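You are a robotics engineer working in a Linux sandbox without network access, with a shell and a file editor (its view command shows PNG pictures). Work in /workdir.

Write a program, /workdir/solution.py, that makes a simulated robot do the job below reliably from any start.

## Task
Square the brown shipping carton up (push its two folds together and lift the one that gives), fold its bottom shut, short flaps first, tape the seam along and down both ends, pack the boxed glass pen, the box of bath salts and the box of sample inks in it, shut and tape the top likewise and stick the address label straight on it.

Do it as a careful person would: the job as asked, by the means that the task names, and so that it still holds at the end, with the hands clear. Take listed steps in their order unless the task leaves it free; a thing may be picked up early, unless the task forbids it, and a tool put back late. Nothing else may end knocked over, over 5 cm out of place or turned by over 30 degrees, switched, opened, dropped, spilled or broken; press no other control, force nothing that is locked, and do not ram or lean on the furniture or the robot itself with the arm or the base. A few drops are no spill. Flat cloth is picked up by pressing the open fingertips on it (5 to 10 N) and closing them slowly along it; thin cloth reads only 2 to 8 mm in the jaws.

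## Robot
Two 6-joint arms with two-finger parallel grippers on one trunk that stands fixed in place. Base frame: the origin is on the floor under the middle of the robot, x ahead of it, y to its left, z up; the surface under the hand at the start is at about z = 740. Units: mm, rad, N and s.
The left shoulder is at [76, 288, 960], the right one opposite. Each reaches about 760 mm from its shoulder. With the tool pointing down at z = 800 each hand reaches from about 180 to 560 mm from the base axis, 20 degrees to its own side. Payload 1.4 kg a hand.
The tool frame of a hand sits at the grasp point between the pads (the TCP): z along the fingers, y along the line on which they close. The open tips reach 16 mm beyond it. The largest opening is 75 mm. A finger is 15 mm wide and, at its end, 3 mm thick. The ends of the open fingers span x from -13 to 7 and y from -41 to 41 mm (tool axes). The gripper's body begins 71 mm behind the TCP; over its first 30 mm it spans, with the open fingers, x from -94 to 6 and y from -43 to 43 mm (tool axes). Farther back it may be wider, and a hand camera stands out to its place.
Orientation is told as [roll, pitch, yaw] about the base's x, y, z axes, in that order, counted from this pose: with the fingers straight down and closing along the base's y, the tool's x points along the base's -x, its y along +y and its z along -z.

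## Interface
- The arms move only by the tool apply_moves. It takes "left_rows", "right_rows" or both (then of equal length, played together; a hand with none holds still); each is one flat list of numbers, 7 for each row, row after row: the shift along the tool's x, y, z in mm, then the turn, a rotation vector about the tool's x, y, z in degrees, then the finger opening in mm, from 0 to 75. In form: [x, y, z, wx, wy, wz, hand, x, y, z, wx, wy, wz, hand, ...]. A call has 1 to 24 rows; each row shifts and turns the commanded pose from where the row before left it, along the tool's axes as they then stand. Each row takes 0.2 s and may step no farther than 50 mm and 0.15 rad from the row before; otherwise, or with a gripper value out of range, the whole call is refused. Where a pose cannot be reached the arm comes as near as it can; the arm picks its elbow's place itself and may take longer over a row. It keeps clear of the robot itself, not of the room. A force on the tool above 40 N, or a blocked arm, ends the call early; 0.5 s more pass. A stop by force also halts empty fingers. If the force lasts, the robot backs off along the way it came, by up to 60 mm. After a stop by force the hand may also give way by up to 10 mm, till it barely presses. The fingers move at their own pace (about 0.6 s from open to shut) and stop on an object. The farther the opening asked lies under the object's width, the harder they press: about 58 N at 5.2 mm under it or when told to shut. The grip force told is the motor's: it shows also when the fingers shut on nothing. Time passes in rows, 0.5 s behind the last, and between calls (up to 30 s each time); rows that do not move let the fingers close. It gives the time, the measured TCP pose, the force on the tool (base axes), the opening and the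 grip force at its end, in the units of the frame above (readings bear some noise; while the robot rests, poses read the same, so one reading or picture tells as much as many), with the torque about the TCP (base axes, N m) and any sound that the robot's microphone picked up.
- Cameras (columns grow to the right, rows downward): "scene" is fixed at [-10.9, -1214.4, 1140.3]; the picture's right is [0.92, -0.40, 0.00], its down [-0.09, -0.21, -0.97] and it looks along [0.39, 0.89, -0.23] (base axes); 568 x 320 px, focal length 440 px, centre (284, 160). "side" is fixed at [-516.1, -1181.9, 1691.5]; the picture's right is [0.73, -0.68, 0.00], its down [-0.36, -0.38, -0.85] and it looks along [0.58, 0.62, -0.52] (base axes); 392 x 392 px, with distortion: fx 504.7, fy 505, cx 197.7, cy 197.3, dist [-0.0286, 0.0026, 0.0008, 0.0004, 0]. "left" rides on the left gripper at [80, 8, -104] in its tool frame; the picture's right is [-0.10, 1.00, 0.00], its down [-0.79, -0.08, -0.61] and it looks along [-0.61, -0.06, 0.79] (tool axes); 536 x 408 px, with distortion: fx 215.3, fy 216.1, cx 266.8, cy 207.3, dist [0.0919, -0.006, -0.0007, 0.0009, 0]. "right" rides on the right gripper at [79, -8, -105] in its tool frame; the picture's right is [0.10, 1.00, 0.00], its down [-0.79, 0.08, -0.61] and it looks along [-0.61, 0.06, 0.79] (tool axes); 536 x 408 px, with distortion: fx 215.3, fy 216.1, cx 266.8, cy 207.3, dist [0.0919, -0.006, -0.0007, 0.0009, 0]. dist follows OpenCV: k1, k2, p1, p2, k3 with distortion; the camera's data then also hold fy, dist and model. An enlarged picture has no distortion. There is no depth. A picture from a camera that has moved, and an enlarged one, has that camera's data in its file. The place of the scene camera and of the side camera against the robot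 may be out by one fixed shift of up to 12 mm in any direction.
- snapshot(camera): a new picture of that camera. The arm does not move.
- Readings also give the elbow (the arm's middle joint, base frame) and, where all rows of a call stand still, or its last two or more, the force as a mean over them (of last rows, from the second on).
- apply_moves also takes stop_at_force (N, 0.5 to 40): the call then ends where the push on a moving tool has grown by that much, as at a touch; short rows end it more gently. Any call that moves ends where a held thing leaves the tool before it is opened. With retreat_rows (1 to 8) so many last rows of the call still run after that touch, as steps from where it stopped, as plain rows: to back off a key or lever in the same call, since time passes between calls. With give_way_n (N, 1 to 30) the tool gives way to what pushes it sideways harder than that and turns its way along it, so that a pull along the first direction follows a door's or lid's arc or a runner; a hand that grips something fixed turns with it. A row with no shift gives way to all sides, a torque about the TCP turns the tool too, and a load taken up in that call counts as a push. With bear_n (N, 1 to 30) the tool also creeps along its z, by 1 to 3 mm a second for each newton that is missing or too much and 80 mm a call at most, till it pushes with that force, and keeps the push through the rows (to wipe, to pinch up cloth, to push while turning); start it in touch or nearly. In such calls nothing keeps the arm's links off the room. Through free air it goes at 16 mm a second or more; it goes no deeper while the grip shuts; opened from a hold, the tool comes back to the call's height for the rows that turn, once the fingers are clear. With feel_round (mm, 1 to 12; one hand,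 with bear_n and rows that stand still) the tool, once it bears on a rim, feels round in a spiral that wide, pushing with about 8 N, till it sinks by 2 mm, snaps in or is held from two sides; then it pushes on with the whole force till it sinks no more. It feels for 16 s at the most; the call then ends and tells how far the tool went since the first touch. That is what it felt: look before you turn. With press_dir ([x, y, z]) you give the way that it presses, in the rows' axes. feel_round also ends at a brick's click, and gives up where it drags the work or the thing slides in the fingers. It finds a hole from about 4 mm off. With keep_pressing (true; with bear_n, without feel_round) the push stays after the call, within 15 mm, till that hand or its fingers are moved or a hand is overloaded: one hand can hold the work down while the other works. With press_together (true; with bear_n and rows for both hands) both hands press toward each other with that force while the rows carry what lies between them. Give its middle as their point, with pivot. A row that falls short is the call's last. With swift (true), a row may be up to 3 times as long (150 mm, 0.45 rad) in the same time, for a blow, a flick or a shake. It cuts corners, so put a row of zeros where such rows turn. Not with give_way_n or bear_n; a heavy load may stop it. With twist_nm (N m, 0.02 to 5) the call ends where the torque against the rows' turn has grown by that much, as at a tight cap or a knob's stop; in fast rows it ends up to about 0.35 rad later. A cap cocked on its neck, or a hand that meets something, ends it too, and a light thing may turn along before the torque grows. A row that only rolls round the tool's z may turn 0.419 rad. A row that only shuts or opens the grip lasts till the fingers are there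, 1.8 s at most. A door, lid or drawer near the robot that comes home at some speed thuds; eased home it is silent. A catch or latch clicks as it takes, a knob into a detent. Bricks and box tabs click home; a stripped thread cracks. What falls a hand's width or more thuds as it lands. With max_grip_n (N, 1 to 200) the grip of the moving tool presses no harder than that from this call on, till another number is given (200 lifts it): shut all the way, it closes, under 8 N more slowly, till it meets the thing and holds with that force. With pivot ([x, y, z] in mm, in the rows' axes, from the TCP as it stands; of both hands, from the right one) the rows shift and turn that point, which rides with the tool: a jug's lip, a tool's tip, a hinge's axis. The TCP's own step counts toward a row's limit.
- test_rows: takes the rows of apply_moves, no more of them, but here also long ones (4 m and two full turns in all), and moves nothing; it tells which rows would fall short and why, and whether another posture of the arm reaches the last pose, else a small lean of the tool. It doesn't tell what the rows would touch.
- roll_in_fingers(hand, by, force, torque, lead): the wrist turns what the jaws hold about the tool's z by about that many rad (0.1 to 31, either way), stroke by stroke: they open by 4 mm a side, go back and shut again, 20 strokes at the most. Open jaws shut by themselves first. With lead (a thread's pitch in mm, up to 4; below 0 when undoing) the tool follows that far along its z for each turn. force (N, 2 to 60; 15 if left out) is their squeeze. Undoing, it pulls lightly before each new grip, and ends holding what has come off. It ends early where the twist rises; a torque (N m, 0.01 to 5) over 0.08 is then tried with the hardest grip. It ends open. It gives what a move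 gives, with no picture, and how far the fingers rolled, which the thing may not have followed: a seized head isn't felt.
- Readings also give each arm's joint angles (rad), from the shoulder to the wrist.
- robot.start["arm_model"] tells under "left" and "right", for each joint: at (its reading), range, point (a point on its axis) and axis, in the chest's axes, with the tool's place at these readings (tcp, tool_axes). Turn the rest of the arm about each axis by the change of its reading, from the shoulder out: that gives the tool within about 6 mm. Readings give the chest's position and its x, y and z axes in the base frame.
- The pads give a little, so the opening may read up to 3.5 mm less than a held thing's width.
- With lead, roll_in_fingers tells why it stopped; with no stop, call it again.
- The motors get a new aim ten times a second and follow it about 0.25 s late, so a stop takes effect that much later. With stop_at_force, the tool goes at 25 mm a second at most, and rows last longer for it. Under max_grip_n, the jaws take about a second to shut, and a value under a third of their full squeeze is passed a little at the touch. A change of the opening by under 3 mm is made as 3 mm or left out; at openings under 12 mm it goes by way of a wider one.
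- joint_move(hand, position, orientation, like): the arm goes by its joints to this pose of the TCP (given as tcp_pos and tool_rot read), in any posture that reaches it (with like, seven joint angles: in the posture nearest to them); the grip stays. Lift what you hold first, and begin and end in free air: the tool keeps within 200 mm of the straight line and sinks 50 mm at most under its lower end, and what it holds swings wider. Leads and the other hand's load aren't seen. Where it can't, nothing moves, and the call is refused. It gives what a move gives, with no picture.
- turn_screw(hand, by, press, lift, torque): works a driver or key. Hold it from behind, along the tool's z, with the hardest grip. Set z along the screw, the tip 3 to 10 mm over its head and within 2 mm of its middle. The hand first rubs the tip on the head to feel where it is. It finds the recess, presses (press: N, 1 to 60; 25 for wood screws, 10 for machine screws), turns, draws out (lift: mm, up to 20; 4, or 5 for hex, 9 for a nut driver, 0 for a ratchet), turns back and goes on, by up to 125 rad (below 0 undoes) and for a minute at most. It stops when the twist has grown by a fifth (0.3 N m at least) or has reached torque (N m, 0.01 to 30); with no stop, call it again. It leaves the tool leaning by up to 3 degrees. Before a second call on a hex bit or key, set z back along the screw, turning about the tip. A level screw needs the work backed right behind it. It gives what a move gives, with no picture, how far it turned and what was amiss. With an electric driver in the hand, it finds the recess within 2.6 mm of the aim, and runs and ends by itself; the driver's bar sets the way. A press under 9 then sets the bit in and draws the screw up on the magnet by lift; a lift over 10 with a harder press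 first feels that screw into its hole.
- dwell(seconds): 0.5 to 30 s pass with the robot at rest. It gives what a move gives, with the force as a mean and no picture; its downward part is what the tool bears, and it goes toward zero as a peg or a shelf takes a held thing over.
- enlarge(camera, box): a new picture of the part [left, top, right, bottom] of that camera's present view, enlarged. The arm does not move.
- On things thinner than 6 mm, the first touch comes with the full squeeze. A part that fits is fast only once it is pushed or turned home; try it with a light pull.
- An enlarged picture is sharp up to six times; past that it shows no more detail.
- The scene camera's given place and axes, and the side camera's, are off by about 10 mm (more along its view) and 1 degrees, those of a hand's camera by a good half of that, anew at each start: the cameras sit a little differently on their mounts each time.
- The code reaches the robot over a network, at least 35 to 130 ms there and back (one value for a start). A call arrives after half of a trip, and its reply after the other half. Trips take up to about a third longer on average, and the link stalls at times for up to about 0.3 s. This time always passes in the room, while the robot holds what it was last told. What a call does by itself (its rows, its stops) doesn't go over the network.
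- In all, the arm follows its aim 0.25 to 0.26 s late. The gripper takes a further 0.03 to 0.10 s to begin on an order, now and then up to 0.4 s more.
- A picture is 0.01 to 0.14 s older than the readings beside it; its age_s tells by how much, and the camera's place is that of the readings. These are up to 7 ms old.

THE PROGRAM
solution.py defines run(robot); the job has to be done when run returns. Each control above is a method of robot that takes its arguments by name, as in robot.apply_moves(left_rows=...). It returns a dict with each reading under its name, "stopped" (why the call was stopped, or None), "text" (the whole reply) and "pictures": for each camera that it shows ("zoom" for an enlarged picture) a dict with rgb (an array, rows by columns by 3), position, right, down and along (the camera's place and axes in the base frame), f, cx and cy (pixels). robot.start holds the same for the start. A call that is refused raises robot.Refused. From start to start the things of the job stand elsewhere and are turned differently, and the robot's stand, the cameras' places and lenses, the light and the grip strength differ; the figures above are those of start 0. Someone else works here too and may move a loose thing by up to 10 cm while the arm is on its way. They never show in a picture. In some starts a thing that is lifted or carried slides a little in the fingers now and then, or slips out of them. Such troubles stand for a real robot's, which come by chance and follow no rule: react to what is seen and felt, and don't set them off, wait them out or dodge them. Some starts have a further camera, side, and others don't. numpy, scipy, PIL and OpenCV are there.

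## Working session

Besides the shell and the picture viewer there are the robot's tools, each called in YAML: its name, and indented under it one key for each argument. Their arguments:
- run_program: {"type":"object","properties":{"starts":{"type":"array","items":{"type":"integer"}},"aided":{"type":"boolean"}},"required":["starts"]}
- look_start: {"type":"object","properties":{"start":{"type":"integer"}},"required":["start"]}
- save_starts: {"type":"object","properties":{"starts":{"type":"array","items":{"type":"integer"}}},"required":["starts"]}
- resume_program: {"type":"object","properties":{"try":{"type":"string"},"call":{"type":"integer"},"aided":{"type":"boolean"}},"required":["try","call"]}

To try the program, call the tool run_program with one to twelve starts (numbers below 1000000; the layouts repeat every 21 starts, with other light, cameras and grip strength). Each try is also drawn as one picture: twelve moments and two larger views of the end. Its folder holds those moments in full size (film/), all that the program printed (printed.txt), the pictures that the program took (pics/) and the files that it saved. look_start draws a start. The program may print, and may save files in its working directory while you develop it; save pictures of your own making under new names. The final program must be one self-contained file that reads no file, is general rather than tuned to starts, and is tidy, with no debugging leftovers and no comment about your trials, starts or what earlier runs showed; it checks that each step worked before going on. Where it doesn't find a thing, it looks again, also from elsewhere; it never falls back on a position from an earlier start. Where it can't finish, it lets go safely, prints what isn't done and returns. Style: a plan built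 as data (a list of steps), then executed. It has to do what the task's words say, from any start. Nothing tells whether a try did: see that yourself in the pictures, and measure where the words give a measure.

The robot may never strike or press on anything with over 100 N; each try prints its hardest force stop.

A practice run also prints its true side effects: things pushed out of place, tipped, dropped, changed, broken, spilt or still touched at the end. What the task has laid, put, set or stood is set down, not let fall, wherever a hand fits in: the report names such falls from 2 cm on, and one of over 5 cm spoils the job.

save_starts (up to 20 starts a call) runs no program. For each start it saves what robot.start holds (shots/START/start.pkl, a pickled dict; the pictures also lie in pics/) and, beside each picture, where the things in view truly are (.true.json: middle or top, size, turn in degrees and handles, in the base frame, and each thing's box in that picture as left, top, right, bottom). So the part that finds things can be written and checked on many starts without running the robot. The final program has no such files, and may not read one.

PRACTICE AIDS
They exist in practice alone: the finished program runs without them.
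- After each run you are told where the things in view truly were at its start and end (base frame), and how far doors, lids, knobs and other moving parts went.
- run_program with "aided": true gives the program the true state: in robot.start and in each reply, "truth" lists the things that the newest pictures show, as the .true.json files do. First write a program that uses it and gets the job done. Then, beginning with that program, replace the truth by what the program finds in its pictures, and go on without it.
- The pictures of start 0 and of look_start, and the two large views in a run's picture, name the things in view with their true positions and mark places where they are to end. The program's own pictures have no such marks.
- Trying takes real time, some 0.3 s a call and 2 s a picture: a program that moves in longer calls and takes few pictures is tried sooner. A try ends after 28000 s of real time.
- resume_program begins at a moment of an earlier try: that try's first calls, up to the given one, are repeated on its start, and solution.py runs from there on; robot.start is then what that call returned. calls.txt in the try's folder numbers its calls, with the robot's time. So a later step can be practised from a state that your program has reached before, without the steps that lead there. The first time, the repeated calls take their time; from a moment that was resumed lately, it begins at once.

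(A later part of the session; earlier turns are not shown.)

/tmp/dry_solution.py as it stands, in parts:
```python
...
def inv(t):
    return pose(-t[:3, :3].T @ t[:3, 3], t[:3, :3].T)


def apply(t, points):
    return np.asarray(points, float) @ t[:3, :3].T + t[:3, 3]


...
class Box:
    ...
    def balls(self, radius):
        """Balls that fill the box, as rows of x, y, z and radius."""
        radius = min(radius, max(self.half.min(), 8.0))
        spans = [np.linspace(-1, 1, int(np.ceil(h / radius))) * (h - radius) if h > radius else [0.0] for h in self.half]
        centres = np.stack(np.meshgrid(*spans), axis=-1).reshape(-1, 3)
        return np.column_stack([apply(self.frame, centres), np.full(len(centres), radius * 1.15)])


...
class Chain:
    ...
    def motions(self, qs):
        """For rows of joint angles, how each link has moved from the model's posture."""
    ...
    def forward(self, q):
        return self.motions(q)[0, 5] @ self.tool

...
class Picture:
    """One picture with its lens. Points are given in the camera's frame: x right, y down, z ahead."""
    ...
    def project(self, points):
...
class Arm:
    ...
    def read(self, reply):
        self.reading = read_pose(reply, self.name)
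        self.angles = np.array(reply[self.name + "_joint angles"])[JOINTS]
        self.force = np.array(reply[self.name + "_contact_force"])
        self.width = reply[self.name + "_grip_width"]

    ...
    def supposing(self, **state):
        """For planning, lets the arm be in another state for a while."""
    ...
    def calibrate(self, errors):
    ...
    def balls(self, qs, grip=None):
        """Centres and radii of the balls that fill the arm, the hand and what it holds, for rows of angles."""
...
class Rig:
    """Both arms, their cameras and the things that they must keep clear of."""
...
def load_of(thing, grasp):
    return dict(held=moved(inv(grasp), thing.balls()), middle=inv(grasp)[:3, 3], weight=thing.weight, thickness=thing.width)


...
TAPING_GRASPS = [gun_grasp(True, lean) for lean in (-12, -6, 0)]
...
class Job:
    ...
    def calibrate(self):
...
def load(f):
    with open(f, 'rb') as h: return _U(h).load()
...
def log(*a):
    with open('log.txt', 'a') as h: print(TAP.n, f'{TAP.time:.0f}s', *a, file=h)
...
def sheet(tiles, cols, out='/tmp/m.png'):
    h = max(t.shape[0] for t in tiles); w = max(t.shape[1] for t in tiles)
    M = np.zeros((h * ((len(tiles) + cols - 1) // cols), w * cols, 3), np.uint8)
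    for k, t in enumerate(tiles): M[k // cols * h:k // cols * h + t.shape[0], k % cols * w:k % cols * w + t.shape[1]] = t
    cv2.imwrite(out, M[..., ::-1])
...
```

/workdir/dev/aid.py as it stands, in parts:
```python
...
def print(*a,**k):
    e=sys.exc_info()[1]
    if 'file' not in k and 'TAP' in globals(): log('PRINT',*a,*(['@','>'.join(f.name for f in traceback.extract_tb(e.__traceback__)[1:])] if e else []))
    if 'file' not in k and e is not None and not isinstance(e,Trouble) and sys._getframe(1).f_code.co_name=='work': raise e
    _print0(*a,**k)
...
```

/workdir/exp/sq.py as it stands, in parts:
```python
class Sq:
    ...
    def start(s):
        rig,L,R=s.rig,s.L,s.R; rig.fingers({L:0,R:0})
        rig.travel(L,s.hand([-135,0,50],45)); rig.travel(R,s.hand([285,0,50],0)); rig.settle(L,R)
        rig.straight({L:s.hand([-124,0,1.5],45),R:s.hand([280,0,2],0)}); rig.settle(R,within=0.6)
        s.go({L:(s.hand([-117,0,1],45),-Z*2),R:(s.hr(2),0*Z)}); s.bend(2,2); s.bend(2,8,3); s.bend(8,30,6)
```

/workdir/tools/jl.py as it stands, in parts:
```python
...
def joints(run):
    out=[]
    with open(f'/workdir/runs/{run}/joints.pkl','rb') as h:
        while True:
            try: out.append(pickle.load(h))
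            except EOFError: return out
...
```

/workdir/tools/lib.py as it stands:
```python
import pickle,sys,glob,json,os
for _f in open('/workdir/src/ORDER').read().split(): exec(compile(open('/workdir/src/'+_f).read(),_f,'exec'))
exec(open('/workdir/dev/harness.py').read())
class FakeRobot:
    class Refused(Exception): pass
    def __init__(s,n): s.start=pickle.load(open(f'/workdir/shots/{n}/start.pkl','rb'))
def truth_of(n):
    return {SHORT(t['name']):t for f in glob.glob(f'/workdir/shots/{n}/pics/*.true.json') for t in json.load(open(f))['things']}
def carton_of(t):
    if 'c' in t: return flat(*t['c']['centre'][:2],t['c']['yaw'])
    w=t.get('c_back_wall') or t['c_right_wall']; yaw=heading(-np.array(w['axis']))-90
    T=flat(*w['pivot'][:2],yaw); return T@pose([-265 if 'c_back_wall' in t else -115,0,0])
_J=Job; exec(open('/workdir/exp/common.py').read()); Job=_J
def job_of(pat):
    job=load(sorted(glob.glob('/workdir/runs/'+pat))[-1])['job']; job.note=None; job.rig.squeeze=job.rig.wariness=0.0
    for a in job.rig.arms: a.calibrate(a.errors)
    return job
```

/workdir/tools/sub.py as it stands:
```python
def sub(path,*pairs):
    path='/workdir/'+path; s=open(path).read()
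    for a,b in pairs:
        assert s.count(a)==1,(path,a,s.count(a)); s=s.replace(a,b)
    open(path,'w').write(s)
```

```bash
cd /workdir && awk '/STEP 12/,/STEP 13/' runs/085_start18/log.txt | tr -s ' ' | cut -c1-190 | sed -n '18,70p'; grep -n "braced" -B3 -A4 runs/085_start17/log.txt | tr -s ' ' | cut -c1-190 | head -30
```

```text
357 631s >> ['heard: rip, rip, rip, rip']
357 631s . roller [-100.0, 12.0, 40.0, -0.9, -6.0] [-110.5, 6.1, 10.6] l[-0.7 2.6 -2.7] r[-2.5 4.5 3.7] | [435.3, -164.7, 39.8] up-1.00 c91.1 [90,90,90,90] [1,0,1,0]
359 636s >> ['the left forearm leant on something, up to 4 N']
361 638s >> ['the left forearm leant on something, up to 5 N']
362 638s >> ['the left forearm leant on something, up to 6 N']
362 638s . arrived l[ 2.4 -1.6 1.9] r[-1.8 1.2 2. ] | [435.3, -164.7, 39.8] up-1.00 c91.1 [90,90,90,90] [1,0,1,0]
363 641s . braced l[-4.3 1. -6.8] r[-1.8 1.1 1.8] | [435.3, -164.7, 39.8] up-1.00 c91.1 [90,90,90,90] [1,0,1,0]
364 642s >> ['the left forearm leant on something, up to 6 N']
364 642s . roller [-108.0, 12.0, 40.0, -1.8, -4.5] [-113.9, 3.8, 11.1] l[-4.7 1.3 -7.4] r[-0.3 0. 4.3] | [435.3, -164.7, 39.8] up-1.00 c91.1 [90,90,90,90] [1,0,1,0]
365 643s >> ['the left forearm leant on something, up to 6 N']
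365 643s . roller [-113.0, 12.0, 40.0, -1.8, -4.5] [-114.8, 2.6, 10.7] l[-4.7 1.3 -7.4] r[ 2. -3.6 3.8] | [435.3, -164.6, 39.8] up-1.00 c91.1 [90,90,90,90] [1,0,1,0]
366 644s >> ['the left forearm leant on something, up to 5 N']
366 644s . roller [-118.0, 12.0, 40.0, -1.8, -4.5] [-114.8, 2.6, 10.7] l[-4.7 1.3 -7.4] r[ 5.2 -7.4 3.8] | [435.3, -164.6, 39.8] up-1.00 c91.1 [90,90,90,90] [1,0,1,0]
367 645s >> ['the left forearm leant on something, up to 5 N']
367 645s . roller [-123.0, 12.0, 40.0, -1.8, -4.5] [-114.8, 2.6, 10.7] l[-4.7 1.3 -7.4] r[ 8.4 -11.2 3.8] | [435.3, -164.6, 39.8] up-1.00 c91.1 [90,90,90,90] [1,0,1,0]
368 646s >> ['the left forearm leant on something, up to 7 N']
368 646s . roller [-128.0, 12.0, 40.0, -1.8, -4.5] [-114.8, 0.0, 10.2] l[-4.3 1. -7.3] r[ 10.7 -15.8 3.2] | [435.3, -164.6, 39.8] up-1.00 c91.1 [90,90,90,90] [1,0,1,0]
369 647s >> ['the left forearm leant on something, up to 5 N']
369 647s . roller [-133.0, 12.0, 40.0, -1.8, -4.5] [-114.8, 0.0, 10.2] l[-4.3 1. -7.3] r[ 13.9 -19.7 3.2] | [435.3, -164.6, 39.8] up-1.00 c91.1 [90,90,90,90] [1,0,1,0]
370 648s >> ['the left forearm leant on something, up to 7 N']
370 648s . roller [-138.0, 12.0, 40.0, -1.8, -4.5] [-115.1, -0.8, 10.7] l[-4.3 1. -7.3] r[ 16.8 -23.8 3.8] | [435.3, -164.6, 39.8] up-1.00 c91.1 [90,90,90,90] [1,0,1,0]
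371 649s >> ['the left forearm leant on something, up to 8 N']
371 649s . roller [-143.0, 12.0, 40.0, -1.8, -4.5] [-115.1, -3.3, 11.1] l[-4.3 1. -7.3] r[ 19.6 -28. 3.9] | [435.3, -164.6, 39.8] up-1.00 c91.1 [90,90,90,90] [1,0,1,0]
372 650s >> ['the left forearm leant on something, up to 9 N']
372 650s . roller [-148.0, 12.0, 40.0, -1.8, -4.5] [-116.0, -5.8, 11.2] l[-4.6 1.3 -7.9] r[ 21.9 -32.1 4.1] | [435.3, -164.6, 39.8] up-1.00 c91.1 [90,90,90,90] [1,0,1,0]
373 651s >> ['the left forearm leant on something, up to 10 N']
373 651s . roller [-153.0, 12.0, 40.0, -1.8, -4.5] [-116.9, -6.2, 11.7] l[-4.6 1.3 -7.9] r[ 24.6 -35.6 4.8] | [435.3, -164.6, 39.8] up-1.00 c91.1 [90,90,90,90] [1,0,1,0]
374 652s >> ['the left forearm leant on something, up to 8 N']
374 652s . roller [-158.0, 12.0, 40.0, -1.8, -4.5] [-116.7, -6.5, 11.5] l[-4.6 1.3 -7.9] r[ 27.8 -39.5 4.5] | [435.3, -164.6, 39.8] up-1.00 c91.1 [90,90,90,90] [1,0,1,0]
374 652s PRINT tape the bottom: the roller does not go over the carton's edge @ tape>tape
375 653s >> ['the left forearm leant on something, up to 8 N']
376 654s >> ['the left forearm leant on something, up to 9 N']
377 656s >> ['the left forearm leant on something, up to 5 N']
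380 664s >> ['heard: snap']
383 670s grasp tape gun [ 0.5 -0.5 -0. ] [-0.2 -1.4 -0. ] w 21.9 true-old [ 1.4 -0. -2.4] 2
390 678s relook 0 tape gun [ 420.5 -621.7] 26 err [-1.5 16.7 1.6] -22.1 tilt 0 BAD
394 683s seen [442.7, -172.0, 39.3] up-1.00 c92.2 [90,90,90,90] [2,0,2,2] cpu1
394 683s true [442.8, -173.6, 39.9] up-1.00 c91.1 [90,90,90,90] [1,0,1,0] 
402 691s taped False
414 705s seen [442.9, -172.1, 39.9] up-1.00 c91.8 [98,90,-10,90] [2,1,3,2] cpu3
414 705s true [442.9, -173.5, 39.9] up-1.00 c91.1 [90,90,90,90] [1,0,1,0] BAD
420 715s . arrived l[-0.1 0. -0.7] r[-0.1 -0.4 0.4] | [442.8, -173.6, 39.9] up-1.00 c91.1 [90,90,90,90] [1,0,1,0]
421 716s . borne 0.0 [0.0, 0.0, 0.0] [0.0, 0.0, 0.0] l[-0.1 -0.1 -0.5] r[ 7. -1.4 3.6] | [442.8, -173.6, 39.9] up-1.00 c91.1 [90,90,90,90] [1,0,1,0]
422 717s . borne 0.4 [0.0, 0.0, -0.0] [0.1, 0.0, -1.2] l[-1.8 -1.5 2.8] r[10.1 -0.9 5. ] | [442.8, -173.6, 39.9] up-1.00 c91.1 [90,90,90,90] [1,0,1,0]
423 718s . borne 0.9 [0.2, 0.2, -0.1] [0.0, 0.0, -2.7] l[ 1. -0.6 -6.2] r[10.7 -1.1 1.6] | [442.8, -173.6, 39.9] up-1.00 c91.1 [90,90,90,90] [1,0,1,0]
424 719s . borne 1.4 [0.1, 0.1, 0.2] [0.0, 0.0, -5.6] l[ 0.5 -0.2 -5.1] r[12. -2.9 0.3] | [442.8, -173.6, 39.9] up-1.00 c91.1 [90,90,90,90] [1,0,1,0]
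425 720s . borne 1.8 [-0.0, -0.0, 0.3] [0.0, 0.0, -11.4] l[-0.3 -1.5 -5.5] r[12. -3.8 -1.1] | [442.8, -173.6, 39.9] up-1.00 c91.1 [90,90,90,90] [1,0,1,0]
426 721s . borne 2.2 [-0.1, -0.0, 0.5] [0.0, 0.0, -14.0] l[-1.4 -0.6 1.6] r[12.1 -3.8 -1.2] | [442.8, -173.6, 39.9] up-1.00 c91.1 [90,90,90,90] [1,0,1,0]
427 722s . borne 2.7 [0.1, 0.1, 0.5] [0.0, 0.0, -14.0] l[0.1 0. 3.6] r[12.1 -3.8 -1.2] | [442.8, -173.6, 39.9] up-1.00 c91.1 [90,90,90,90] [1,0,1,0]
428 723s . borne 3.2 [-0.6, -0.5, 0.3] [0.7, 0.6, -14.0] l[-4.4 -2.3 -0.2] r[12.3 -3.7 -1.2] | [442.8, -173.6, 39.9] up-1.00 c91.1 [90,90,90,90] [1,0,1,0]
429 724s . borne 3.6 [-2.2, -1.9, 0.0] [2.7, 2.2, -14.0] l[-12.2 -8.5 0.4] r[15.1 -0.4 -1. ] | [445.6, -171.5, 40.0] up-1.00 c91.1 [90,90,90,90] [-2,0,4,0]
430 725s . borne 3.6 [-0.9, -0.8, 0.1] [2.7, 2.2, -14.0] l[-10.8 -7. -1.2] r[15.1 -0.4 -1. ] | [445.6, -171.5, 40.0] up-1.00 c91.1 [90,90,90,90] [-2,0,4,0]
431 726s . borne 3.6 [0.2, 0.2, 0.1] [2.7, 2.2, -14.0] l[-4.1 -4.2 -2.3] r[15.1 -0.4 -1. ] | [445.6, -171.5, 39.9] up-1.00 c91.1 [90,90,90,90] [-2,0,4,0]
202-406 722s >> ['the left forearm leant on something, up to 5 N']
203-407 723s . arrived l[ 0.2 3.1 -2.4] r[-3.2 2. 0. ] | [429.1, -162.2, 39.7] up-1.00 c89.7 [90,90,90,90] [1,0,0,0]
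204-408 725s >> ['the left forearm leant on something, up to 5 N', 'heard: rip']
205:408 725s . braced l[-2.8 1.8 -5.9] r[-3.1 2.2 0.4] | [429.1, -162.2, 39.7] up-1.00 c89.7 [90,90,90,90] [1,0,0,0]
206-409 726s >> ['the left forearm leant on something, up to 6 N']
207-409 726s . roller [-108.0, 12.0, 40.0, -1.8, -4.5] [-111.0, -2.3, 10.1] l[-3.1 1.9 -6.4] r[-0.6 -2. 1.3] | [429.1, -162.2, 39.7] up-1.00 c89.7 [90,90,90,90] [1,0,0,0]
208-410 727s >> ['the left forearm leant on something, up to 7 N']
209-410 727s . roller [-113.0, 12.0, 40.0, -1.8, -4.5] [-111.1, -6.1, 10.2] l[-3.1 1.9 -6.4] r[ 1.1 -6.9 1. ] | [429.1, -162.2, 39.7] up-1.00 c89.7 [90,90,90,90] [1,0,0,0]
--
255-499 860s >> ['heard: rip, rip, rip, rip']
256-499 860s . roller [-100.0, 12.0, 40.0, -0.9, -6.0] [-119.7, 2.7, 3.5] l[-1. 0.2 -0.3] r[-7.4 9. -1.8] | [438.0, -171.2, 39.9] up-1.00 c89.7 [90,90,90,90] [0,0,0,0]
257-504 866s . arrived l[-2.7 2. -0.5] r[-8.3 8.8 -6.4] | [438.0, -171.2, 40.0] up-1.00 c89.7 [90,90,90,90] [0,0,0,0]
258:505 869s . braced l[-0.6 3.7 -5.7] r[-8.3 8.8 -6.4] | [438.0, -171.2, 40.0] up-1.00 c89.7 [90,90,90,90] [0,0,0,0]
259-506 870s . roller [-108.0, 12.0, 40.0, -1.8, -4.5] [-136.3, 0.5, -9.7] l[-0.9 3.9 -5.3] r[-11.5 11.6 -12.2] | [437.9, -171.2, 40.0] up-1.00 c89.7 [90,90,90,90] [0,0,0,0]
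260-507 872s . roller [-130.5, -16.0, 40.0, 5.0, 0.0] [-118.8, -9.3, -6.7] l[-0.5 3.6 -5.2] r[ 2.9 -9.7 6.3] | [438.0, -171.2, 40.0] up-1.00 c89.7 [90,90,90,90] [0,0,0,0]
261-508 874s >> ['heard: rip']
262-508 874s . roller [-130.5, -16.0, 40.0, 6.5, 0.0] [-117.7, -8.9, -4.7] l[-0.7 3.7 -5.7] r[ 3.5 -10.6 8.3] | [438.0, -171.3, 40.0] up-1.00 c89.7 [90,90,90,90] [0,0,0,0]
--
465-945 1579s >> ['heard: rip, rip, rip, rip']
466-945 1579s . roller [-100.0, 12.0, 40.0, -0.9, -6.0] [-105.6, 5.3, 11.9] l[-0.9 0.4 -0.9] r[0.2 2.8 3.3] | [429.7, -167.0, 41.1] up1.00 c89.6 [90,90,90,90] [90,90,90,90]
467-950 1586s . arrived l[-1.7 -0.4 -1.2] r[-0.2 3.8 3.3] | [429.7, -167.0, 41.1] up1.00 c89.6 [90,90,90,90] [90,90,90,90]
468:951 1588s . braced l[-1.8 3.7 -5.5] r[-0.2 3.8 3.3] | [429.9, -166.9, 41.2] up1.00 c89.6 [90,90,90,90] [90,90,90,90]
469-952 1589s . roller [-108.0, 12.0, 40.0, -1.8, -4.5] [-131.1, 9.8, 3.5] l[-2.5 3. -5.5] r[-5.4 11.3 0.7] | [429.9, -166.9, 41.2] up1.00 c89.6 [90,90,90,90] [90,90,90,90]
470-953 1590s . roller [-113.0, 12.0, 40.0, -1.8, -4.5] [-136.9, 4.1, -8.1] l[-2.5 3. -5.5] r[ -7.1 10.2 -10.9] | [429.9, -166.9, 41.2] up1.00 c89.6 [90,90,90,90] [90,90,90,90]
471-954 1592s >> ['heard: rip']
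472-954 1592s . roller [-130.5, -16.0, 40.0, 5.0, 0.0] [-129.7, 4.3, -11.7] l[-2.2 2.7 -5.4] r[ 3.7 -0.6 6.2] | [429.9, -167.0, 41.2] up1.00 c89.6 [90,90,90,90] [90,90,90,90]
```

```bash
cd /workdir && cat dev/harness.py | head -120; ls tools
```

```text
# ---- development harness (never part of the final program) ----
import pickle, os, sys, time, traceback, io
np.set_printoptions(suppress=True, linewidth=220, precision=1)
class _P(pickle.Pickler):
    def persistent_id(self, o):
        if isinstance(o, type) and globals().get(o.__name__) is o and o.__module__ == __name__: return ('cls', o.__name__)
        if isinstance(o, Tap): return ('tap', '')
    def reducer_override(self, o):
        c = type(o)
        if globals().get(c.__name__) is c and c.__module__ == __name__ and not isinstance(o, BaseException):
            d = dict(o.__dict__)
            if c is Picture:
                d = {k: v for k, v in d.items() if k not in ('colour','tint','warmth','likes','brightness')}; d['rgb'] = cv2.imencode('.png', d['rgb'].astype(np.uint8))[1]
            return object.__new__, (c,), d
        return NotImplemented
class _U(pickle.Unpickler):
    def persistent_load(self, p): return globals()[p[1]] if p[0] == 'cls' else globals().get('TAP')
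def _fix(self, d):
    self.__dict__.update(d); self.rgb = (self.rgb if self.rgb.ndim == 3 else cv2.imdecode(self.rgb, 1)).astype(np.float32); self.likes = {}
Picture.__setstate__ = _fix
def dump(o, f):
    with open(f, 'wb') as h: _P(h).dump(o)
def load(f):
    with open(f, 'rb') as h: return _U(h).load()
SHORT = lambda n: n.replace('brown shipping carton', 'c').replace(' flap', '').replace('box of ', '').replace('boxed glass ', '').replace(' ', '_')
class Tap:
    def __init__(s, robot):
        s.time = 0; s.robot = robot; s.start = robot.start; s.Refused = robot.Refused; s.n = 0; s.truth = {}; s.log = []; s.see(robot.start); s.verbose = True; s.heard_ = []; s.heard = []
    def see(s, r):
        for t in r.get('truth') or []: s.truth[SHORT(t['name'])] = dict(t, n=s.n)
    def __getattr__(s, name):
        def f(**kw):
            r = getattr(s.robot, name)(**kw); s.n += 1; s.see(r)
            extra = [l for l in r['text'].split('\n') if l and not l.startswith(('time', 'left_', 'right_', 'chest', 'left joints', 'right joints', 'taken', 'stops so far', 'stopped in')) and 'of its own' not in l]
            s.heard = getattr(s,'heard_',[]); s.heard_ = s.heard = s.heard + [e for e in extra if 'heard' in e]
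            s.time = r.get('time', getattr(s, 'time', 0))
            if (extra and not globals().get('DRY')) or r['stopped']: log('  >>', r['stopped'] or '', [e[:200] for e in extra])
            return r
        return f
def log(*a):
    with open('log.txt', 'a') as h: print(TAP.n, f'{TAP.time:.0f}s', *a, file=h)
def hinges():
    t = TAP.truth; g = lambda k: ('%4.0f' % t[k]['now'] + ('' if t[k]['n'] == TAP.n else '?')) if k in t else '   -'
    c = t.get('c', {})
    return 'walls' + g('c_right_wall') + g('c_back_wall') + g('c_left_wall') + ' bot(l,r,f,b)' + ''.join(g(f'c_{k}_bottom') for k in ('left', 'right', 'front', 'back')) + ' top' + ''.join(g(f'c_{k}_top') for k in ('left', 'right', 'front', 'back')) + f" c{c.get('centre')} yaw {c.get('yaw')} tilt {c.get('tilt')}" + ('' if c.get('n') == TAP.n else '?')
def show(*arms, tag=''):
    for a in arms:
        print(TAP.n, tag, a.name[0], 'tip', apply(a.tool, TIP), 'err', apply(a.tool, TIP) - apply(a.target, TIP), 'dq', np.degrees(a.q - a.goal), 'F', a.force, 'w', a.width)
def scene(name, cam='scene', at=None, span=500):
    p = Picture(TAP.start['pictures'][cam]) if cam in TAP.start.get('pictures', {}) else TAP.cams[cam]
    if at is None: d = TAP.snapshot(camera=cam)['pictures'][cam]
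    else:
        c = apply(inv(p.read), at); u, v = p.project(c)[0]; hh = min(p.focal[0] * span / 2 / c[2], p.height / 2); hw = min(hh * p.width / p.height, p.width / 2)
        u = np.clip(u, hw, p.width - hw); v = np.clip(v, hh, p.height - hh)
        d = TAP.enlarge(camera=cam, box=[int(u - hw), int(v - hh), int(u + hw), int(v + hh)])['pictures']['zoom']
    cv2.imwrite(f'v{TAP.n:04d}_{name}.png', d['rgb'][..., ::-1])
def checkpoint(job, name):
    dump(dict(job=job, n=TAP.n, truth=TAP.truth, cams=TAP.cams), f'ck_{TAP.n:04d}_{name}.pkl'); log('CHECKPOINT', name)
def begin(robot, resume=None):
    global TAP
    TAP = Tap(robot)
    if resume:
        import glob
        d = load(sorted(glob.glob('/workdir/runs/' + resume))[-1]); TAP.n = d['n']; TAP.truth = d['truth']; TAP.cams = d['cams']; TAP.see(robot.start)
        d['job'].rig.heard=''; d['job'].rig.squeeze=d['job'].rig.wariness=0.0; [vars(a).setdefault('adrift',False) for a in d['job'].rig.arms]
        return d['job']
    TAP.cams = {c: Picture(p) for c, p in robot.start['pictures'].items()}
def draw(im, pic, segs, col, scale=1):
    for a, b in segs:
        P = np.linspace(a, b, 10); P = P[P[:, 2] > 10]
        if len(P) > 1: cv2.polylines(im, [(((pic.project(P) + .5) * scale - .5) * 16).round().astype(np.int32)], False, col, 1, cv2.LINE_AA, 4)
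def sheet(tiles, cols, out='/tmp/m.png'):
    h = max(t.shape[0] for t in tiles); w = max(t.shape[1] for t in tiles)
    M = np.zeros((h * ((len(tiles) + cols - 1) // cols), w * cols, 3), np.uint8)
    for k, t in enumerate(tiles): M[k // cols * h:k // cols * h + t.shape[0], k % cols * w:k % cols * w + t.shape[1]] = t
    cv2.imwrite(out, M[..., ::-1])
def truth_carton(t=None, G=np.eye(4)):
    t = t or TAP.truth; parts = {k: v for k, v in t.items() if k.startswith('c_') and 'now' in v}
    newest = max(v.get('n', 0) for v in parts.values()); fresh = {k: v for k, v in parts.items() if v.get('n', 0) == newest}
    ws = [(v.get('n', 0), v['now'] if 'back' not in k else 180 - v['now']) for k, v in parts.items() if k.endswith('wall')]
    c = Carton(np.eye(4), max(ws)[1] if ws else 2.0)
    for (w, e) in c.flaps:
        k = f"c_{w}_{'top' if e > 0 else 'bottom'}"
        if k in parts: c.flaps[w, e] = parts[k]['now']
    P = c.panels(); A, B = [], []
    for k, v in fresh.items():
        _, w, kind = k.split('_')
        if kind == 'wall': A.append(P[w].frame[:3, 3]); B.append(v['centre'])
        else:
            e = 1 if kind == 'top' else -1
            A += [P[w, e].frame[:3, 3], c.flap(w, e)[:3, 3]]; B += [v['centre'], v['pivot']]
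    A, B = np.array(A), np.array(B, float); r = Rotation.align_vectors(B - B.mean(0), A - A.mean(0))[0].as_matrix()
    c.frame = pose(B.mean(0) - r @ A.mean(0), r); c.misfit = np.abs(apply(c.frame, A) - B).max(); c.frame = G @ c.frame
    return c
def describe(c):
    f = c.frame
    return f"at {f[:3,3]} x {f[:3,0].round(2).tolist()} z {f[:3,2].round(2).tolist()} corner {c.corner:.1f} bot(f,r,b,l) {np.array([c.flaps[w,-1] for w in WALLS])} top {np.array([c.flaps[w,1] for w in WALLS])}"
WHY=[False]; _plan=Rig.plan
def _plan_why(self,arm,layers,costs=0.0,links=None,touched=None,others=None,room=5.0,**scene):
    w=_plan(self,arm,layers,costs,links,touched,others,room,**scene)
    if w is None and WHY[0]:
        layers=np.asarray(layers); cs=np.broadcast_to(costs,layers.shape[:2]); out=[]
        for k,l in enumerate(layers):
            qs,sl=arm.chain.inverse(l); ok=(sl>0)&np.isfinite(cs[k])
            if not ok.any(): out.append(f'{k}:reach({np.degrees(sl[np.isfinite(cs[k])].max()):.0f})'); continue
            kw=dict(other=None if others is None else others[k],touched=touched[k] if touched else (),**scene); f=self.clearance(arm,qs[ok],**kw)
            if f.max()<room:
                q=qs[ok][f.argmax()]; names=[n for n in list(self.obstacles)+['table','arm'] if self.clearance(arm,q,**{**kw,'ignore':(*kw.get('ignore',()),n)})[0]>f.max()+1e-6]
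                if self.clearance(arm,q,**{**kw,'touched':()})[0]>f.max()+1e-6: names.append('touched')
                out.append(f'{k}:{f.max():.0f}{names or "body"}')
        (print if WHY[0]=='print' else log)('  no plan',arm.name,len(layers),'layers:',' '.join(out) or 'no chain')
    return w
Rig.plan=_plan_why

_call0=Rig.call; TRACE=[]
def _call_traced(self,name,**k):
    t0=time.time(); r=_call0(self,name,**k)
    if 'TAP' in globals() and not globals().get('DRY'):
        fr=[f.name for f in traceback.extract_stack()[:-1] if f.filename.endswith('solution.py') and f.name not in('play','run','call')]
        with open('trace.txt','a') as h:
calib1.py
calib2.py
ck.py
data.py
dr.sh
dry.py
finger.npy
finger.py
flapcases.py
folds.py
held.py
jl.py
lg.sh
lib.py
log.sh
looks.py
maps.py
mont.py
sites.py
stiff.py
sub.py
tapemap.py
tapes.py
truths.py
```

```bash
cd /workdir && sed -n 120,140p dev/harness.py; sed -n 110,244p src/arm.py; grep -c "leant" runs/08[245]_*/log.txt
```

```text
        with open('trace.txt','a') as h:
            print(TAP.n,f"{r.get('time',0):.0f}s +{time.time()-t0:.1f}",'>'.join(fr[-3:]),*[f"| {a.name[0]} {apply(a.tool,TIP).round().astype(int)} e{apply(a.tool,TIP)-apply(a.target,TIP)} {gap(a.tool,a.target)[1]:.1f}d L{np.degrees(np.abs(a.lead).max()):.1f} F{a.force.round().astype(int)} w{a.width:.0f}" for a in self.arms if a.name+'_rows' in k or k.get('camera')==a.name],r['stopped'] or '',file=h)
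        with open('joints.pkl','ab') as h:
            for a in self.arms:
                if a.name+'_rows' in k: pickle.dump((TAP.n,a.name,'>'.join(fr[-3:]),a.goal,a.q,a.way,a.lead,a.push,a.weight,len(k[a.name+'_rows'])//7,a.angles,a.sent),h)
    return r
Rig.call=_call_traced
_look0=Rig.look; LOOKS=[]
def _look_saved(self,arm,*a,**k):
    p=_look0(self,arm,*a,**k)
    if 'TAP' in globals() and not globals().get('DRY'):
        fr=[f.name for f in traceback.extract_stack()[:-1] if f.filename.endswith('solution.py') and f.name not in('run','watch','<listcomp>')]
        p.n=TAP.n; p.tag='>'.join(fr[-3:]); p.truth={k:v for k,v in TAP.truth.items() if v['n']==TAP.n}; os.makedirs('looks',exist_ok=True); a,p.arm=p.arm,p.arm.name; dump(p,f'looks/{TAP.n:04d}.pkl'); p.arm=a; LOOKS.append(TAP.n)
    return p
Rig.look=_look_saved
    def offset(self, q, errors):
        """How far links at these angles stand from what their motors read."""
        jacobian = self.motors.jacobians(q)[1][0] * np.c_[[1, 1, 1, 1300, 1300, 1300]]
        return np.radians(errors[:6]) + np.linalg.solve(jacobian @ jacobian.T + 2500 * np.eye(6), np.r_[self.drift(errors), 0, 0, 0]) @ jacobian

    def links(self, bent, errors):
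        q = bent + self.offset(bent, errors)
        for _ in range(2):
            q = 0.25 * q + 0.75 * (bent + self.offset(q, errors))
        return q

    def torques(self, q):
        """What each joint bears of the weight of the arm and its load, in N m."""
        m = self.motors
        links = m.motions(q)[0]
        p = (links[:, :3, :3] @ m.points[..., None])[..., 0] + links[:, :3, 3]
        spins = (links[:, :3, :3] @ m.spins[..., None])[..., 0]
        middles = np.vstack([(p[1:4] + p[2:5]) / 2, p[5], apply(links[5] @ m.tool, [[-30, 0, -90], self.middle])])
        masses = np.triu(np.ones((6, 6)), -1) * np.r_[LINK_MASSES, self.weight / 9.81]
        moment = masses @ middles - masses.sum(axis=1, keepdims=True) * p
        return 9.81e-3 * (moment[:, 0] * spins[:, 1] - moment[:, 1] * spins[:, 0])

    @property
    def bent(self):
        """The links' angles, but for the calibrated offsets."""
        return self.angles + SAG * self.torques(self.angles) - PLAY * self.way

    @property
    def q(self):
        return self.links(self.bent, self.errors)

    @property
    def tool(self):
        return self.chain.forward(self.q)

    @property
    def target(self):
        return self.chain.forward(self.goal)

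    def aim(self, q):
        """The pose to command so that the links come to these angles."""
        motor = q - self.offset(q, self.errors)
        torques = self.torques(motor)
        motor = motor - SAG * torques + (FRICTION + BINDING * np.abs(torques) + PLAY) * self.way + self.lead + self.push
        motor = motor + self.bend_for(q, self.weight * Z, self.middle)
        return self.motors.forward(np.clip(motor, self.motors.low + 0.01, self.motors.high - 0.01))

    def bend_for(self, q, force, at=TIP):
        """How far the joints' aims must lie ahead for a point of the tool to push with this force."""
        tools, jacobians = self.chain.jacobians(q)
        forces = np.broadcast_to(force, (len(tools), 3))
        wrenches = np.hstack([forces, np.cross(tools[:, :3, :3] @ at, forces)])
        return (wrenches[:, None] @ jacobians).reshape(np.shape(q)) * 1e-3 / STIFFNESS

    def lag(self, at=TIP):
        """How far a point of the tool is from where it is wanted."""
        return apply(self.target, at) - apply(self.tool, at)

    def stiffness(self, way):
        """The force in N that it takes to shift the fingertips by a mm in a direction, against the give of the joints."""
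        return 1e-3 / (self.bend_for(self.goal, way) ** 2 @ STIFFNESS)

    def hand_balls(self, grip=None):
        """The balls that fill the hand, those of the fingertips last."""
        finger = FINGER_BALLS[::-1] + [0, (self.grip if grip is None else grip) / 2, 0, 0]
        return np.vstack([PALM_BALLS, np.stack([finger, finger * [1, -1, 1, 1]], axis=1).reshape(-1, 4)])

    def balls(self, qs, grip=None):
        """Centres and radii of the balls that fill the arm, the hand and what it holds, for rows of angles."""
        links = self.chain.motions(qs)
        hand = moved(self.chain.tool, np.vstack([self.held, self.hand_balls(grip)]))
        frames = links[:, self.link_of]
        arm = (frames[..., :3, :3] @ self.link_balls[:, :3, None])[..., 0] + frames[..., :3, 3]
        tool = hand[:, :3] @ links[:, 5, :3, :3].transpose(0, 2, 1) + links[:, 5, None, :3, 3]
        return np.concatenate([arm, tool], axis=1), np.r_[self.link_balls[:, 3], hand[:, 3]]

    def commanded_balls(self, qs, grip=None):
        """The balls as the robot's own guard against collisions takes them: by the motors' aims, wider, without the load."""
        if self.weight:
            qs = qs + self.bend_for(qs, self.weight * Z, self.middle)
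        centres, radii = self.balls(qs - np.radians(self.errors[:6]), grip)
        links = len(self.link_balls)
        own = np.r_[:links, links + len(self.held):len(radii)]
        return centres[:, own] - self.errors[6:9] - self.drift(self.errors), radii[own] + np.where(own < links, 11, 2)

    def finger_outline(self, opening):
        """The outline of both fingers as the hand's camera sees it, in the tool's frame, dark on its right."""
        outlines = []
        for base, side in zip(FINGER_BASES, (self.side, -self.side)):
            points = (np.vstack([FINGER, base]) + [0, opening / 2, 0]) * [1, side, 1]
            outlines.append(points if side > 0 else points[::-1])
        return outlines

    def find_mount(self, picture):
        """Finds where the camera sits on the hand from the outline of the open fingers."""
        outline = apply(inv(self.mount), np.vstack([chain_of(o) for o in self.finger_outline(self.width)]))
        darkness, picture.hidden[:] = -picture.rgb.mean(axis=2) / 70, False
        index, part = along(outline, 6)
        way = outline[index, 1] - outline[index, 0]
        points = outline[index, 0] + part[:, None] * way
        normal = (picture.project(points + 0.01 * way) - picture.project(points))[:, ::-1] * [-1, 1]
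        normal *= 3 / np.linalg.norm(normal, axis=1, keepdims=True)
        shifts = np.mgrid[-14:14.1:1, -14:14.1:1, -21:21.1:1.5].reshape(3, -1).T
        pixels = picture.project((points - shifts[:, None]).reshape(-1, 3)).reshape(len(shifts), -1, 2)
        soft = cv2.GaussianBlur(darkness, (0, 0), 1)
        contrast = np.clip(sample(soft, pixels + normal) - sample(soft, pixels - normal), -0.5, 0.5).mean(axis=1)
        x = np.r_[shifts[contrast.argmax()], 0, 0, 0]
        for search, scale in ((4, 0.8), (3, 0.5), (2, 0.3)):
            edges = Edges(picture, darkness, apply(inv(twist(x)), outline), search, 0.05, spacing=3)
            x, _ = solve(lambda x: edges.residuals(apply(inv(twist(x)), outline)), x, [6, 6, 8, 0.35, 0.35, 0.35], scale=scale)
        if edges.support(apply(inv(twist(x)), outline)).sum() > 0.65 * edges.expected.sum():
            self.mount, self.mounted = self.mount @ twist(x), True
            self.calibrate(self.errors)
        return self.mounted

    def own_mask(self, picture):
        """The pixels of the hand's camera that show the hand itself."""
        mask = np.zeros((picture.height, picture.width), np.uint8)
        corners = np.array([[x, y, z] for x in (8, -94) for y in (-46, 46) for z in (-60, -104)])
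        for points in self.finger_outline(self.width) + [corners]:
            pixels = picture.project(apply(inv(self.camera), points))
            cv2.fillConvexPoly(mask, cv2.convexHull(pixels.round().astype(np.int32)), 1)
        return cv2.dilate(mask, np.ones((9, 9), np.uint8)) > 0

    def aimed(self, eyes, at, rolls, above):
        """The tool's poses that put its camera at these eyes, with a point so many degrees above the picture's middle."""
        sights = unit(at - eyes)
        rights = unit(np.cross(unit((at - self.chain.points[0]) * [1, 1, 0]) + 0.6 * Z, sights))
        turns = np.stack([rights, np.cross(sights, rights), sights], axis=-1) @ spun(Z, np.radians(rolls)) @ spun(X, -np.radians(above))
        return poses_of(eyes, turns) @ inv(self.camera)

    def follow(self, poses):
        """Joint angles along a row of poses, or None where the arm cannot follow it."""
        qs, slack = self.chain.inverse(poses)
        return qs if slack.min() > -0.03 and np.abs(np.diff(np.vstack([self.goal, qs]), axis=0)).max() < 0.7 else None
runs/082_start1/log.txt:0
runs/082_start11/log.txt:0
runs/082_start2/log.txt:0
runs/082_start8/log.txt:0
runs/084_start13/log.txt:0
runs/084_start14/log.txt:0
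runs/084_start15/log.txt:0
runs/084_start16/log.txt:0
runs/084_start22/log.txt:0
runs/084_start32/log.txt:0
runs/085_start17/log.txt:18
runs/085_start18/log.txt:17
runs/085_start19/log.txt:0
runs/085_start21/log.txt:2
runs/085_start35/log.txt:0
runs/085_start36/log.txt:0
```

```bash
cd /workdir && cat >> tools/lib.py <<'EOF'
def joints_of(run):
    out={}
    with open(f'/workdir/runs/{run}/joints.pkl','rb') as h:
        while True:
            try: r=pickle.load(h)
            except EOFError: return out
            out.setdefault(r[1],{})[r[0]]=dict(zip('tag goal q way lead push weight rows angles sent'.split(),r[2:]))
def state_at(J,name,n): return J[name][max(k for k in J[name] if k<=n)]
EOF
cat > /tmp/b.py <<'EOF'
exec(open('/workdir/tools/lib.py').read())
import re
for run in ('085_start17','085_start18','085_start21','085_start35','085_start36','085_start19','084_start13'):
    job=job_of(run+'/ck_*_s1[23].pkl'); J=joints_of(run); L,R=job.rig.arms; g=TAPING_GRASPS[0] if job.gun.grasp is None else job.gun.grasp
    lines=open(f'/workdir/runs/{run}/log.txt').read().split('\n')
    for l in lines:
        if 'braced' in l:
            n=int(l.split()[0])
            lean=[m for m in lines if 'leant' in m and abs(int(m.split()[0])-n)<5]
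            for key in ('goal','q'):
                with R.supposing(**load_of(job.gun,g),grip=22):
                    (a,ar),(b,br)=L.balls(state_at(J,'left',n)[key],0),R.balls(state_at(J,'right',n)[key])
                d=np.linalg.norm(a[0][:,None]-b[0],axis=-1)-ar[:,None]-br; i,j=np.unravel_index(d.argmin(),d.shape)
                print(run,n,key,len(lean),'min',d.min().round(1),i,j,'(gun' ,job.gun.balls()[j-15] if 15<=j<15+len(job.gun.balls()) else None,')',a[0][i].round(),b[0][j].round())
EOF
python3 /tmp/b.py
```

```text
085_start17 408 goal 8 min 31.4 21 15 (gun [ 72.   8. -10.  22.] ) [ 438.  -44. 1026.] [ 372.  -71. 1032.]
085_start17 408 q 8 min 29.4 21 15 (gun [ 72.   8. -10.  22.] ) [ 435.  -45. 1022.] [ 369.  -64. 1031.]
085_start17 505 goal 0 min 33.2 21 15 (gun [ 72.   8. -10.  22.] ) [ 434.  -41. 1026.] [ 366.  -68. 1030.]
085_start17 505 q 0 min 36.2 21 15 (gun [ 72.   8. -10.  22.] ) [ 432.  -39. 1022.] [ 358.  -56. 1022.]
085_start17 951 goal 0 min 33.8 21 15 (gun [ 72.   8. -10.  22.] ) [431. -45. 952.] [364. -75. 957.]
085_start17 951 q 0 min 31.2 21 15 (gun [ 72.   8. -10.  22.] ) [429. -44. 948.] [364. -70. 958.]
085_start18 363 goal 7 min -21.5 7 34 (gun [115. -28.  16.  15.] ) [ 316.  111. 1181.] [ 319.  141. 1172.]
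085_start18 363 q 7 min -21.9 7 34 (gun [115. -28.  16.  15.] ) [ 315.  109. 1180.] [ 315.  140. 1182.]
085_start21 382 goal 2 min 21.2 28 17 (gun [ 62.3  31.3 -10.   22. ] ) [ 421.  -51. 1075.] [ 361.  -56. 1051.]
085_start21 382 q 2 min 21.5 28 17 (gun [ 62.3  31.3 -10.   22. ] ) [ 422.  -49. 1068.] [ 358.  -50. 1053.]
085_start21 832 goal 0 min 33.7 21 15 (gun [ 72.   8. -10.  22.] ) [417. -54. 958.] [344. -68. 958.]
085_start21 832 q 0 min 30.4 21 15 (gun [ 72.   8. -10.  22.] ) [412. -52. 953.] [343. -62. 956.]
085_start35 342 goal 0 min -27.0 7 34 (gun [115. -28.  16.  15.] ) [ 305.  108. 1187.] [ 289.  124. 1174.]
085_start35 342 q 0 min -29.2 6 36 (gun [130. -25.  16.  15.] ) [ 266.  138. 1196.] [ 288.  139. 1187.]
085_start35 429 goal 0 min -31.3 6 36 (gun [130. -25.  16.  15.] ) [ 264.  139. 1197.] [ 277.  134. 1181.]
085_start35 429 q 0 min -38.0 6 36 (gun [130. -25.  16.  15.] ) [ 263.  138. 1197.] [ 276.  135. 1189.]
085_start35 515 goal 0 min -29.9 6 36 (gun [130. -25.  16.  15.] ) [ 264.  140. 1198.] [ 277.  133. 1180.]
085_start35 515 q 0 min -36.9 6 36 (gun [130. -25.  16.  15.] ) [ 265.  139. 1197.] [ 275.  135. 1186.]
085_start36 409 goal 0 min 28.0 21 15 (gun [ 72.   8. -10.  22.] ) [ 415.  -61. 1023.] [ 356.  -95. 1030.]
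085_start36 409 q 0 min 26.9 21 15 (gun [ 72.   8. -10.  22.] ) [ 414.  -59. 1016.] [ 355.  -89. 1028.]
085_start36 1048 goal 0 min 39.3 21 15 (gun [ 72.   8. -10.  22.] ) [420. -55. 952.] [349. -90. 953.]
085_start36 1048 q 0 min 36.2 21 15 (gun [ 72.   8. -10.  22.] ) [417. -54. 946.] [347. -85. 952.]
085_start19 427 goal 0 min 29.6 21 15 (gun [ 72.   8. -10.  22.] ) [ 419.  -59. 1023.] [ 360.  -94. 1032.]
085_start19 427 q 0 min 26.5 21 15 (gun [ 72.   8. -10.  22.] ) [ 416.  -56. 1018.] [ 359.  -88. 1030.]
085_start19 513 goal 0 min 31.3 21 15 (gun [ 72.   8. -10.  22.] ) [ 420.  -56. 1023.] [ 361.  -94. 1030.]
085_start19 513 q 0 min 26.8 21 15 (gun [ 72.   8. -10.  22.] ) [ 416.  -54. 1017.] [ 360.  -88. 1030.]Traceback (most recent call last):
  File "/tmp/b.py", line 11, in <module>
    with R.supposing(**load_of(job.gun,g),grip=22):
         ~~~~~~~~~~~^^^^^^^^^^^^^^^^^^^^^^^^^^^^^^
    return next(self.gen)
  File "arm.py", line 70, in supposing
AttributeError: 'Arm' object has no attribute 'thickness'
```

```bash
cd /workdir && python3 - <<'EOF'
exec(open('/workdir/tools/sub.py').read())
sub('tools/lib.py',("    for a in job.rig.arms: a.calibrate(a.errors)","    for a in job.rig.arms: a.calibrate(a.errors); vars(a).setdefault('thickness',0.)"))
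EOF
cat > /tmp/b.py <<'EOF'
exec(open('/workdir/tools/lib.py').read())
import re
for run in ('085_start17','085_start18','085_start21','085_start35','085_start36','085_start19','084_start13','084_start16','084_start22'):
    job=job_of(run+'/ck_*_s12.pkl'); J=joints_of(run); L,R=job.rig.arms
    lines=open(f'/workdir/runs/{run}/log.txt').read().split('\n')
    for l in lines:
        if 'braced' in l:
            n=int(l.split()[0])
            lean=[m for m in lines if 'leant' in m and abs(int(m.split()[0])-n)<5]
            T=R.chain.forward(state_at(J,'right',n)['goal'])
            g=min(TAPING_GRASPS,key=lambda g:abs((T@inv(g))[2,2]))
            with R.supposing(**load_of(job.gun,g),grip=22):
                (a,ar),(b,br)=L.balls(state_at(J,'left',n)['q'],0),R.balls(state_at(J,'right',n)['q'])
            d=(np.linalg.norm(a[0][:,None]-b[0],axis=-1)-ar[:,None]-br)[:15]; i,j=np.unravel_index(d.argmin(),d.shape)
            Lk=L.chain.motions(state_at(J,'left',n)['q'])[0][L.link_of[i]]
            print(run,n,len(lean),'min',d.min().round(1),i,j,'(gun' ,job.gun.balls()[j-15] if 15<=j<15+len(job.gun.balls()) else None,')',a[0][i].round(),b[0][j].round(),'link dir',(Lk[:3,:3].T@(b[0][j]-a[0][i])).round(),np.degrees(state_at(J,'left',n)['q']).round())
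print(L.link_balls.round(),L.chain.points.round(),L.chain.spins.round(2))
EOF
python3 /tmp/b.py; ls runs/085_start18/film runs/085_start17/film
```

```text
085_start17 408 8 min 38.0 6 37 (gun [-138.  -17.    0.   17.] ) [ 284.  141. 1180.] [ 248.   61. 1150.] link dir [-52. -70. -33.] [36. 51. 47. 54. 61.  1.]
085_start17 505 0 min 42.8 6 37 (gun [-138.  -17.    0.   17.] ) [ 281.  145. 1186.] [ 239.   66. 1147.] link dir [-58. -67. -40.] [35. 49. 51. 52. 61.  1.]
085_start17 951 0 min 68.8 14 19 (gun [ 39.  41. -10.  22.] ) [ 469.    6. 1013.] [ 360.  -68. 1002.] link dir [-112.  -50.  -52.] [36. 50. 65. 37. 61.  2.]
085_start18 363 7 min 32.1 7 37 (gun [-138.  -17.    0.   17.] ) [ 315.  109. 1180.] [ 247.   63. 1151.] link dir [-66. -50. -27.] [ 36.  48.  51.  53.  60. -19.]
085_start21 382 2 min 32.8 4 37 (gun [-138.  -17.    0.   17.] ) [ 250.  196. 1137.] [ 240.  107. 1118.] link dir [ 70. -59.  10.] [29. 48. 66. 48. 47. 95.]
085_start21 832 0 min 39.4 4 37 (gun [-138.  -17.    0.   17.] ) [ 245.  151. 1110.] [ 219.   62. 1076.] link dir [ 80. -57.   6.] [39. 56. 51. 56. 67. -6.]
085_start35 342 0 min 51.5 7 37 (gun [-138.  -17.    0.   17.] ) [ 305.  108. 1186.] [ 227.   44. 1151.] link dir [-57. -84. -33.] [ 38.  45.  56.  51.  61. -18.]
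085_start35 429 0 min 54.9 14 19 (gun [ 39.  41. -10.  22.] ) [ 447.   -5. 1093.] [ 350.  -73. 1076.] link dir [-69. -81. -53.] [ 38.  45.  57.  50.  62. -17.]
085_start35 515 0 min 58.4 14 19 (gun [ 39.  41. -10.  22.] ) [ 449.   -2. 1092.] [ 351.  -74. 1074.] link dir [-69. -83. -58.] [ 38.  45.  57.  50.  61. -18.]
085_start36 409 0 min 46.4 7 37 (gun [-138.  -17.    0.   17.] ) [ 303.   99. 1180.] [ 232.   33. 1151.] link dir [ 10. -98. -25.] [ 39.  48.  51.  51.  62. -16.]
085_start36 1048 0 min 74.8 14 19 (gun [ 39.  41. -10.  22.] ) [ 458.   -4. 1010.] [ 345.  -84. 1001.] link dir [  -5. -127.  -56.] [37. 49. 68. 35. 61.  5.]
085_start19 427 0 min 47.1 7 37 (gun [-138.  -17.    0.   17.] ) [ 307.   98. 1179.] [ 235.   31. 1150.] link dir [-80. -57. -27.] [ 39.  49.  49.  52.  62. -17.]
085_start19 513 0 min 51.4 7 37 (gun [-138.  -17.    0.   17.] ) [ 307.   99. 1180.] [ 234.   30. 1148.] link dir [-83. -60. -29.] [ 39.  49.  50.  52.  61. -17.]
084_start13 360 0 min 61.7 6 37 (gun [-138.  -17.    0.   17.] ) [ 272.  140. 1190.] [ 218.   42. 1157.] link dir [ 73. -85. -32.] [37. 47. 55. 50. 60.  4.]
084_start13 761 0 min 22.0 4 37 (gun [-138.  -17.    0.   17.] ) [ 273.  181. 1100.] [ 263.  120. 1047.] link dir [ 77. -21. -14.] [29. 58. 54. 55. 64. 96.]
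084_start16 353 0 min 56.0 14 19 (gun [ 39.  41. -10.  22.] ) [ 449.   -7. 1092.] [ 347.  -65. 1065.] link dir [-102.  -32.  -55.] [ 38.  46.  56.  50.  61. -17.]
084_start16 850 0 min 40.3 4 37 (gun [-138.  -17.    0.   17.] ) [ 257.  159. 1104.] [ 256.   64. 1076.] link dir [-12. -98.  14.] [ 35.  57.  53.  46.  49. -31.]
084_start22 388 0 min 56.7 7 37 (gun [-138.  -17.    0.   17.] ) [ 305.  113. 1187.] [ 221.   48. 1151.] link dir [-94. -51. -32.] [ 37.  45.  55.  51.  61. -19.]
084_start22 910 0 min 50.2 4 37 (gun [-138.  -17.    0.   17.] ) [ 257.  166. 1106.] [ 258.   61. 1076.] link dir [ -14. -107.   14.] [34. 56. 54. 43. 60.  0.]
[[  73.  286.  958.   42.]
 [  87.  272. 1021.   42.]
 [ 101.  258. 1084.   42.]
 [ 115.  244. 1147.   42.]
 [ 129.  231. 1210.   42.]
 [ 136.  223. 1269.   38.]
 [ 171.  190. 1254.   38.]
 [ 205.  156. 1239.   38.]
 [ 240.  122. 1225.   38.]
 [ 275.   89. 1210.   38.]
 [ 309.   55. 1195.   38.]
 [ 309.   55. 1195.   42.]
 [ 323.   41. 1158.   38.]
 [ 351.   14. 1122.   40.]
 [ 310.   55. 1121.   42.]] [[  59.  300.  917.]
 [  73.  286.  958.]
 [ 129.  231. 1210.]
 [ 309.   55. 1195.]
 [ 338.   27. 1121.]
 [ 310.   54. 1086.]] [[ 0.  -0.  -1. ]
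 [ 0.7  0.7  0. ]
 [ 0.7  0.7  0. ]
 [ 0.7  0.7  0. ]
 [ 0.7 -0.7  0. ]
 [-0.   0.   1. ]]
runs/085_start17/film:
00_0s.png
01_45s.png
02_102s.png
03_177s.png
04_277s.png
05_387s.png
06_600s.png
07_824s.png
08_1019s.png
09_1191s.png
10_1469s.png
11_1708s.png

runs/085_start18/film:
00_0s.png
01_35s.png
02_65s.png
03_114s.png
04_167s.png
05_212s.png
06_261s.png
07_327s.png
08_408s.png
09_562s.png
10_700s.png
11_848s.png
```

```bash
cd /workdir && cat > /tmp/o.py <<'EOF'
exec(open('/workdir/tools/lib.py').read())
r=FakeRobot(0); rig=Rig(r); tiles=[]
for cam,box in (('scene',(0,0,300,230)),('side',(60,40,330,260))):
    p=Picture(r.start['pictures'][cam]); S=3
    im=cv2.resize(p.rgb.astype(np.uint8),None,fx=S,fy=S,interpolation=cv2.INTER_CUBIC)
    for a in rig.arms:
        c,rad=a.balls(a.q); c=apply(inv(p.read),c[0]); px=p.project(c)
        for k in range(15):
            cv2.circle(im,tuple(((px[k]+.5)*S).astype(int)),int(p.focal[0]*rad[k]/c[k,2]*S),(255,0,0) if a.name=='left' else (0,255,0),1,cv2.LINE_AA)
    tiles.append(im[box[1]*S:box[3]*S,box[0]*S:box[2]*S])
sheet(tiles,2)
EOF
python3 /tmp/o.py
```

```text
(no output)
```

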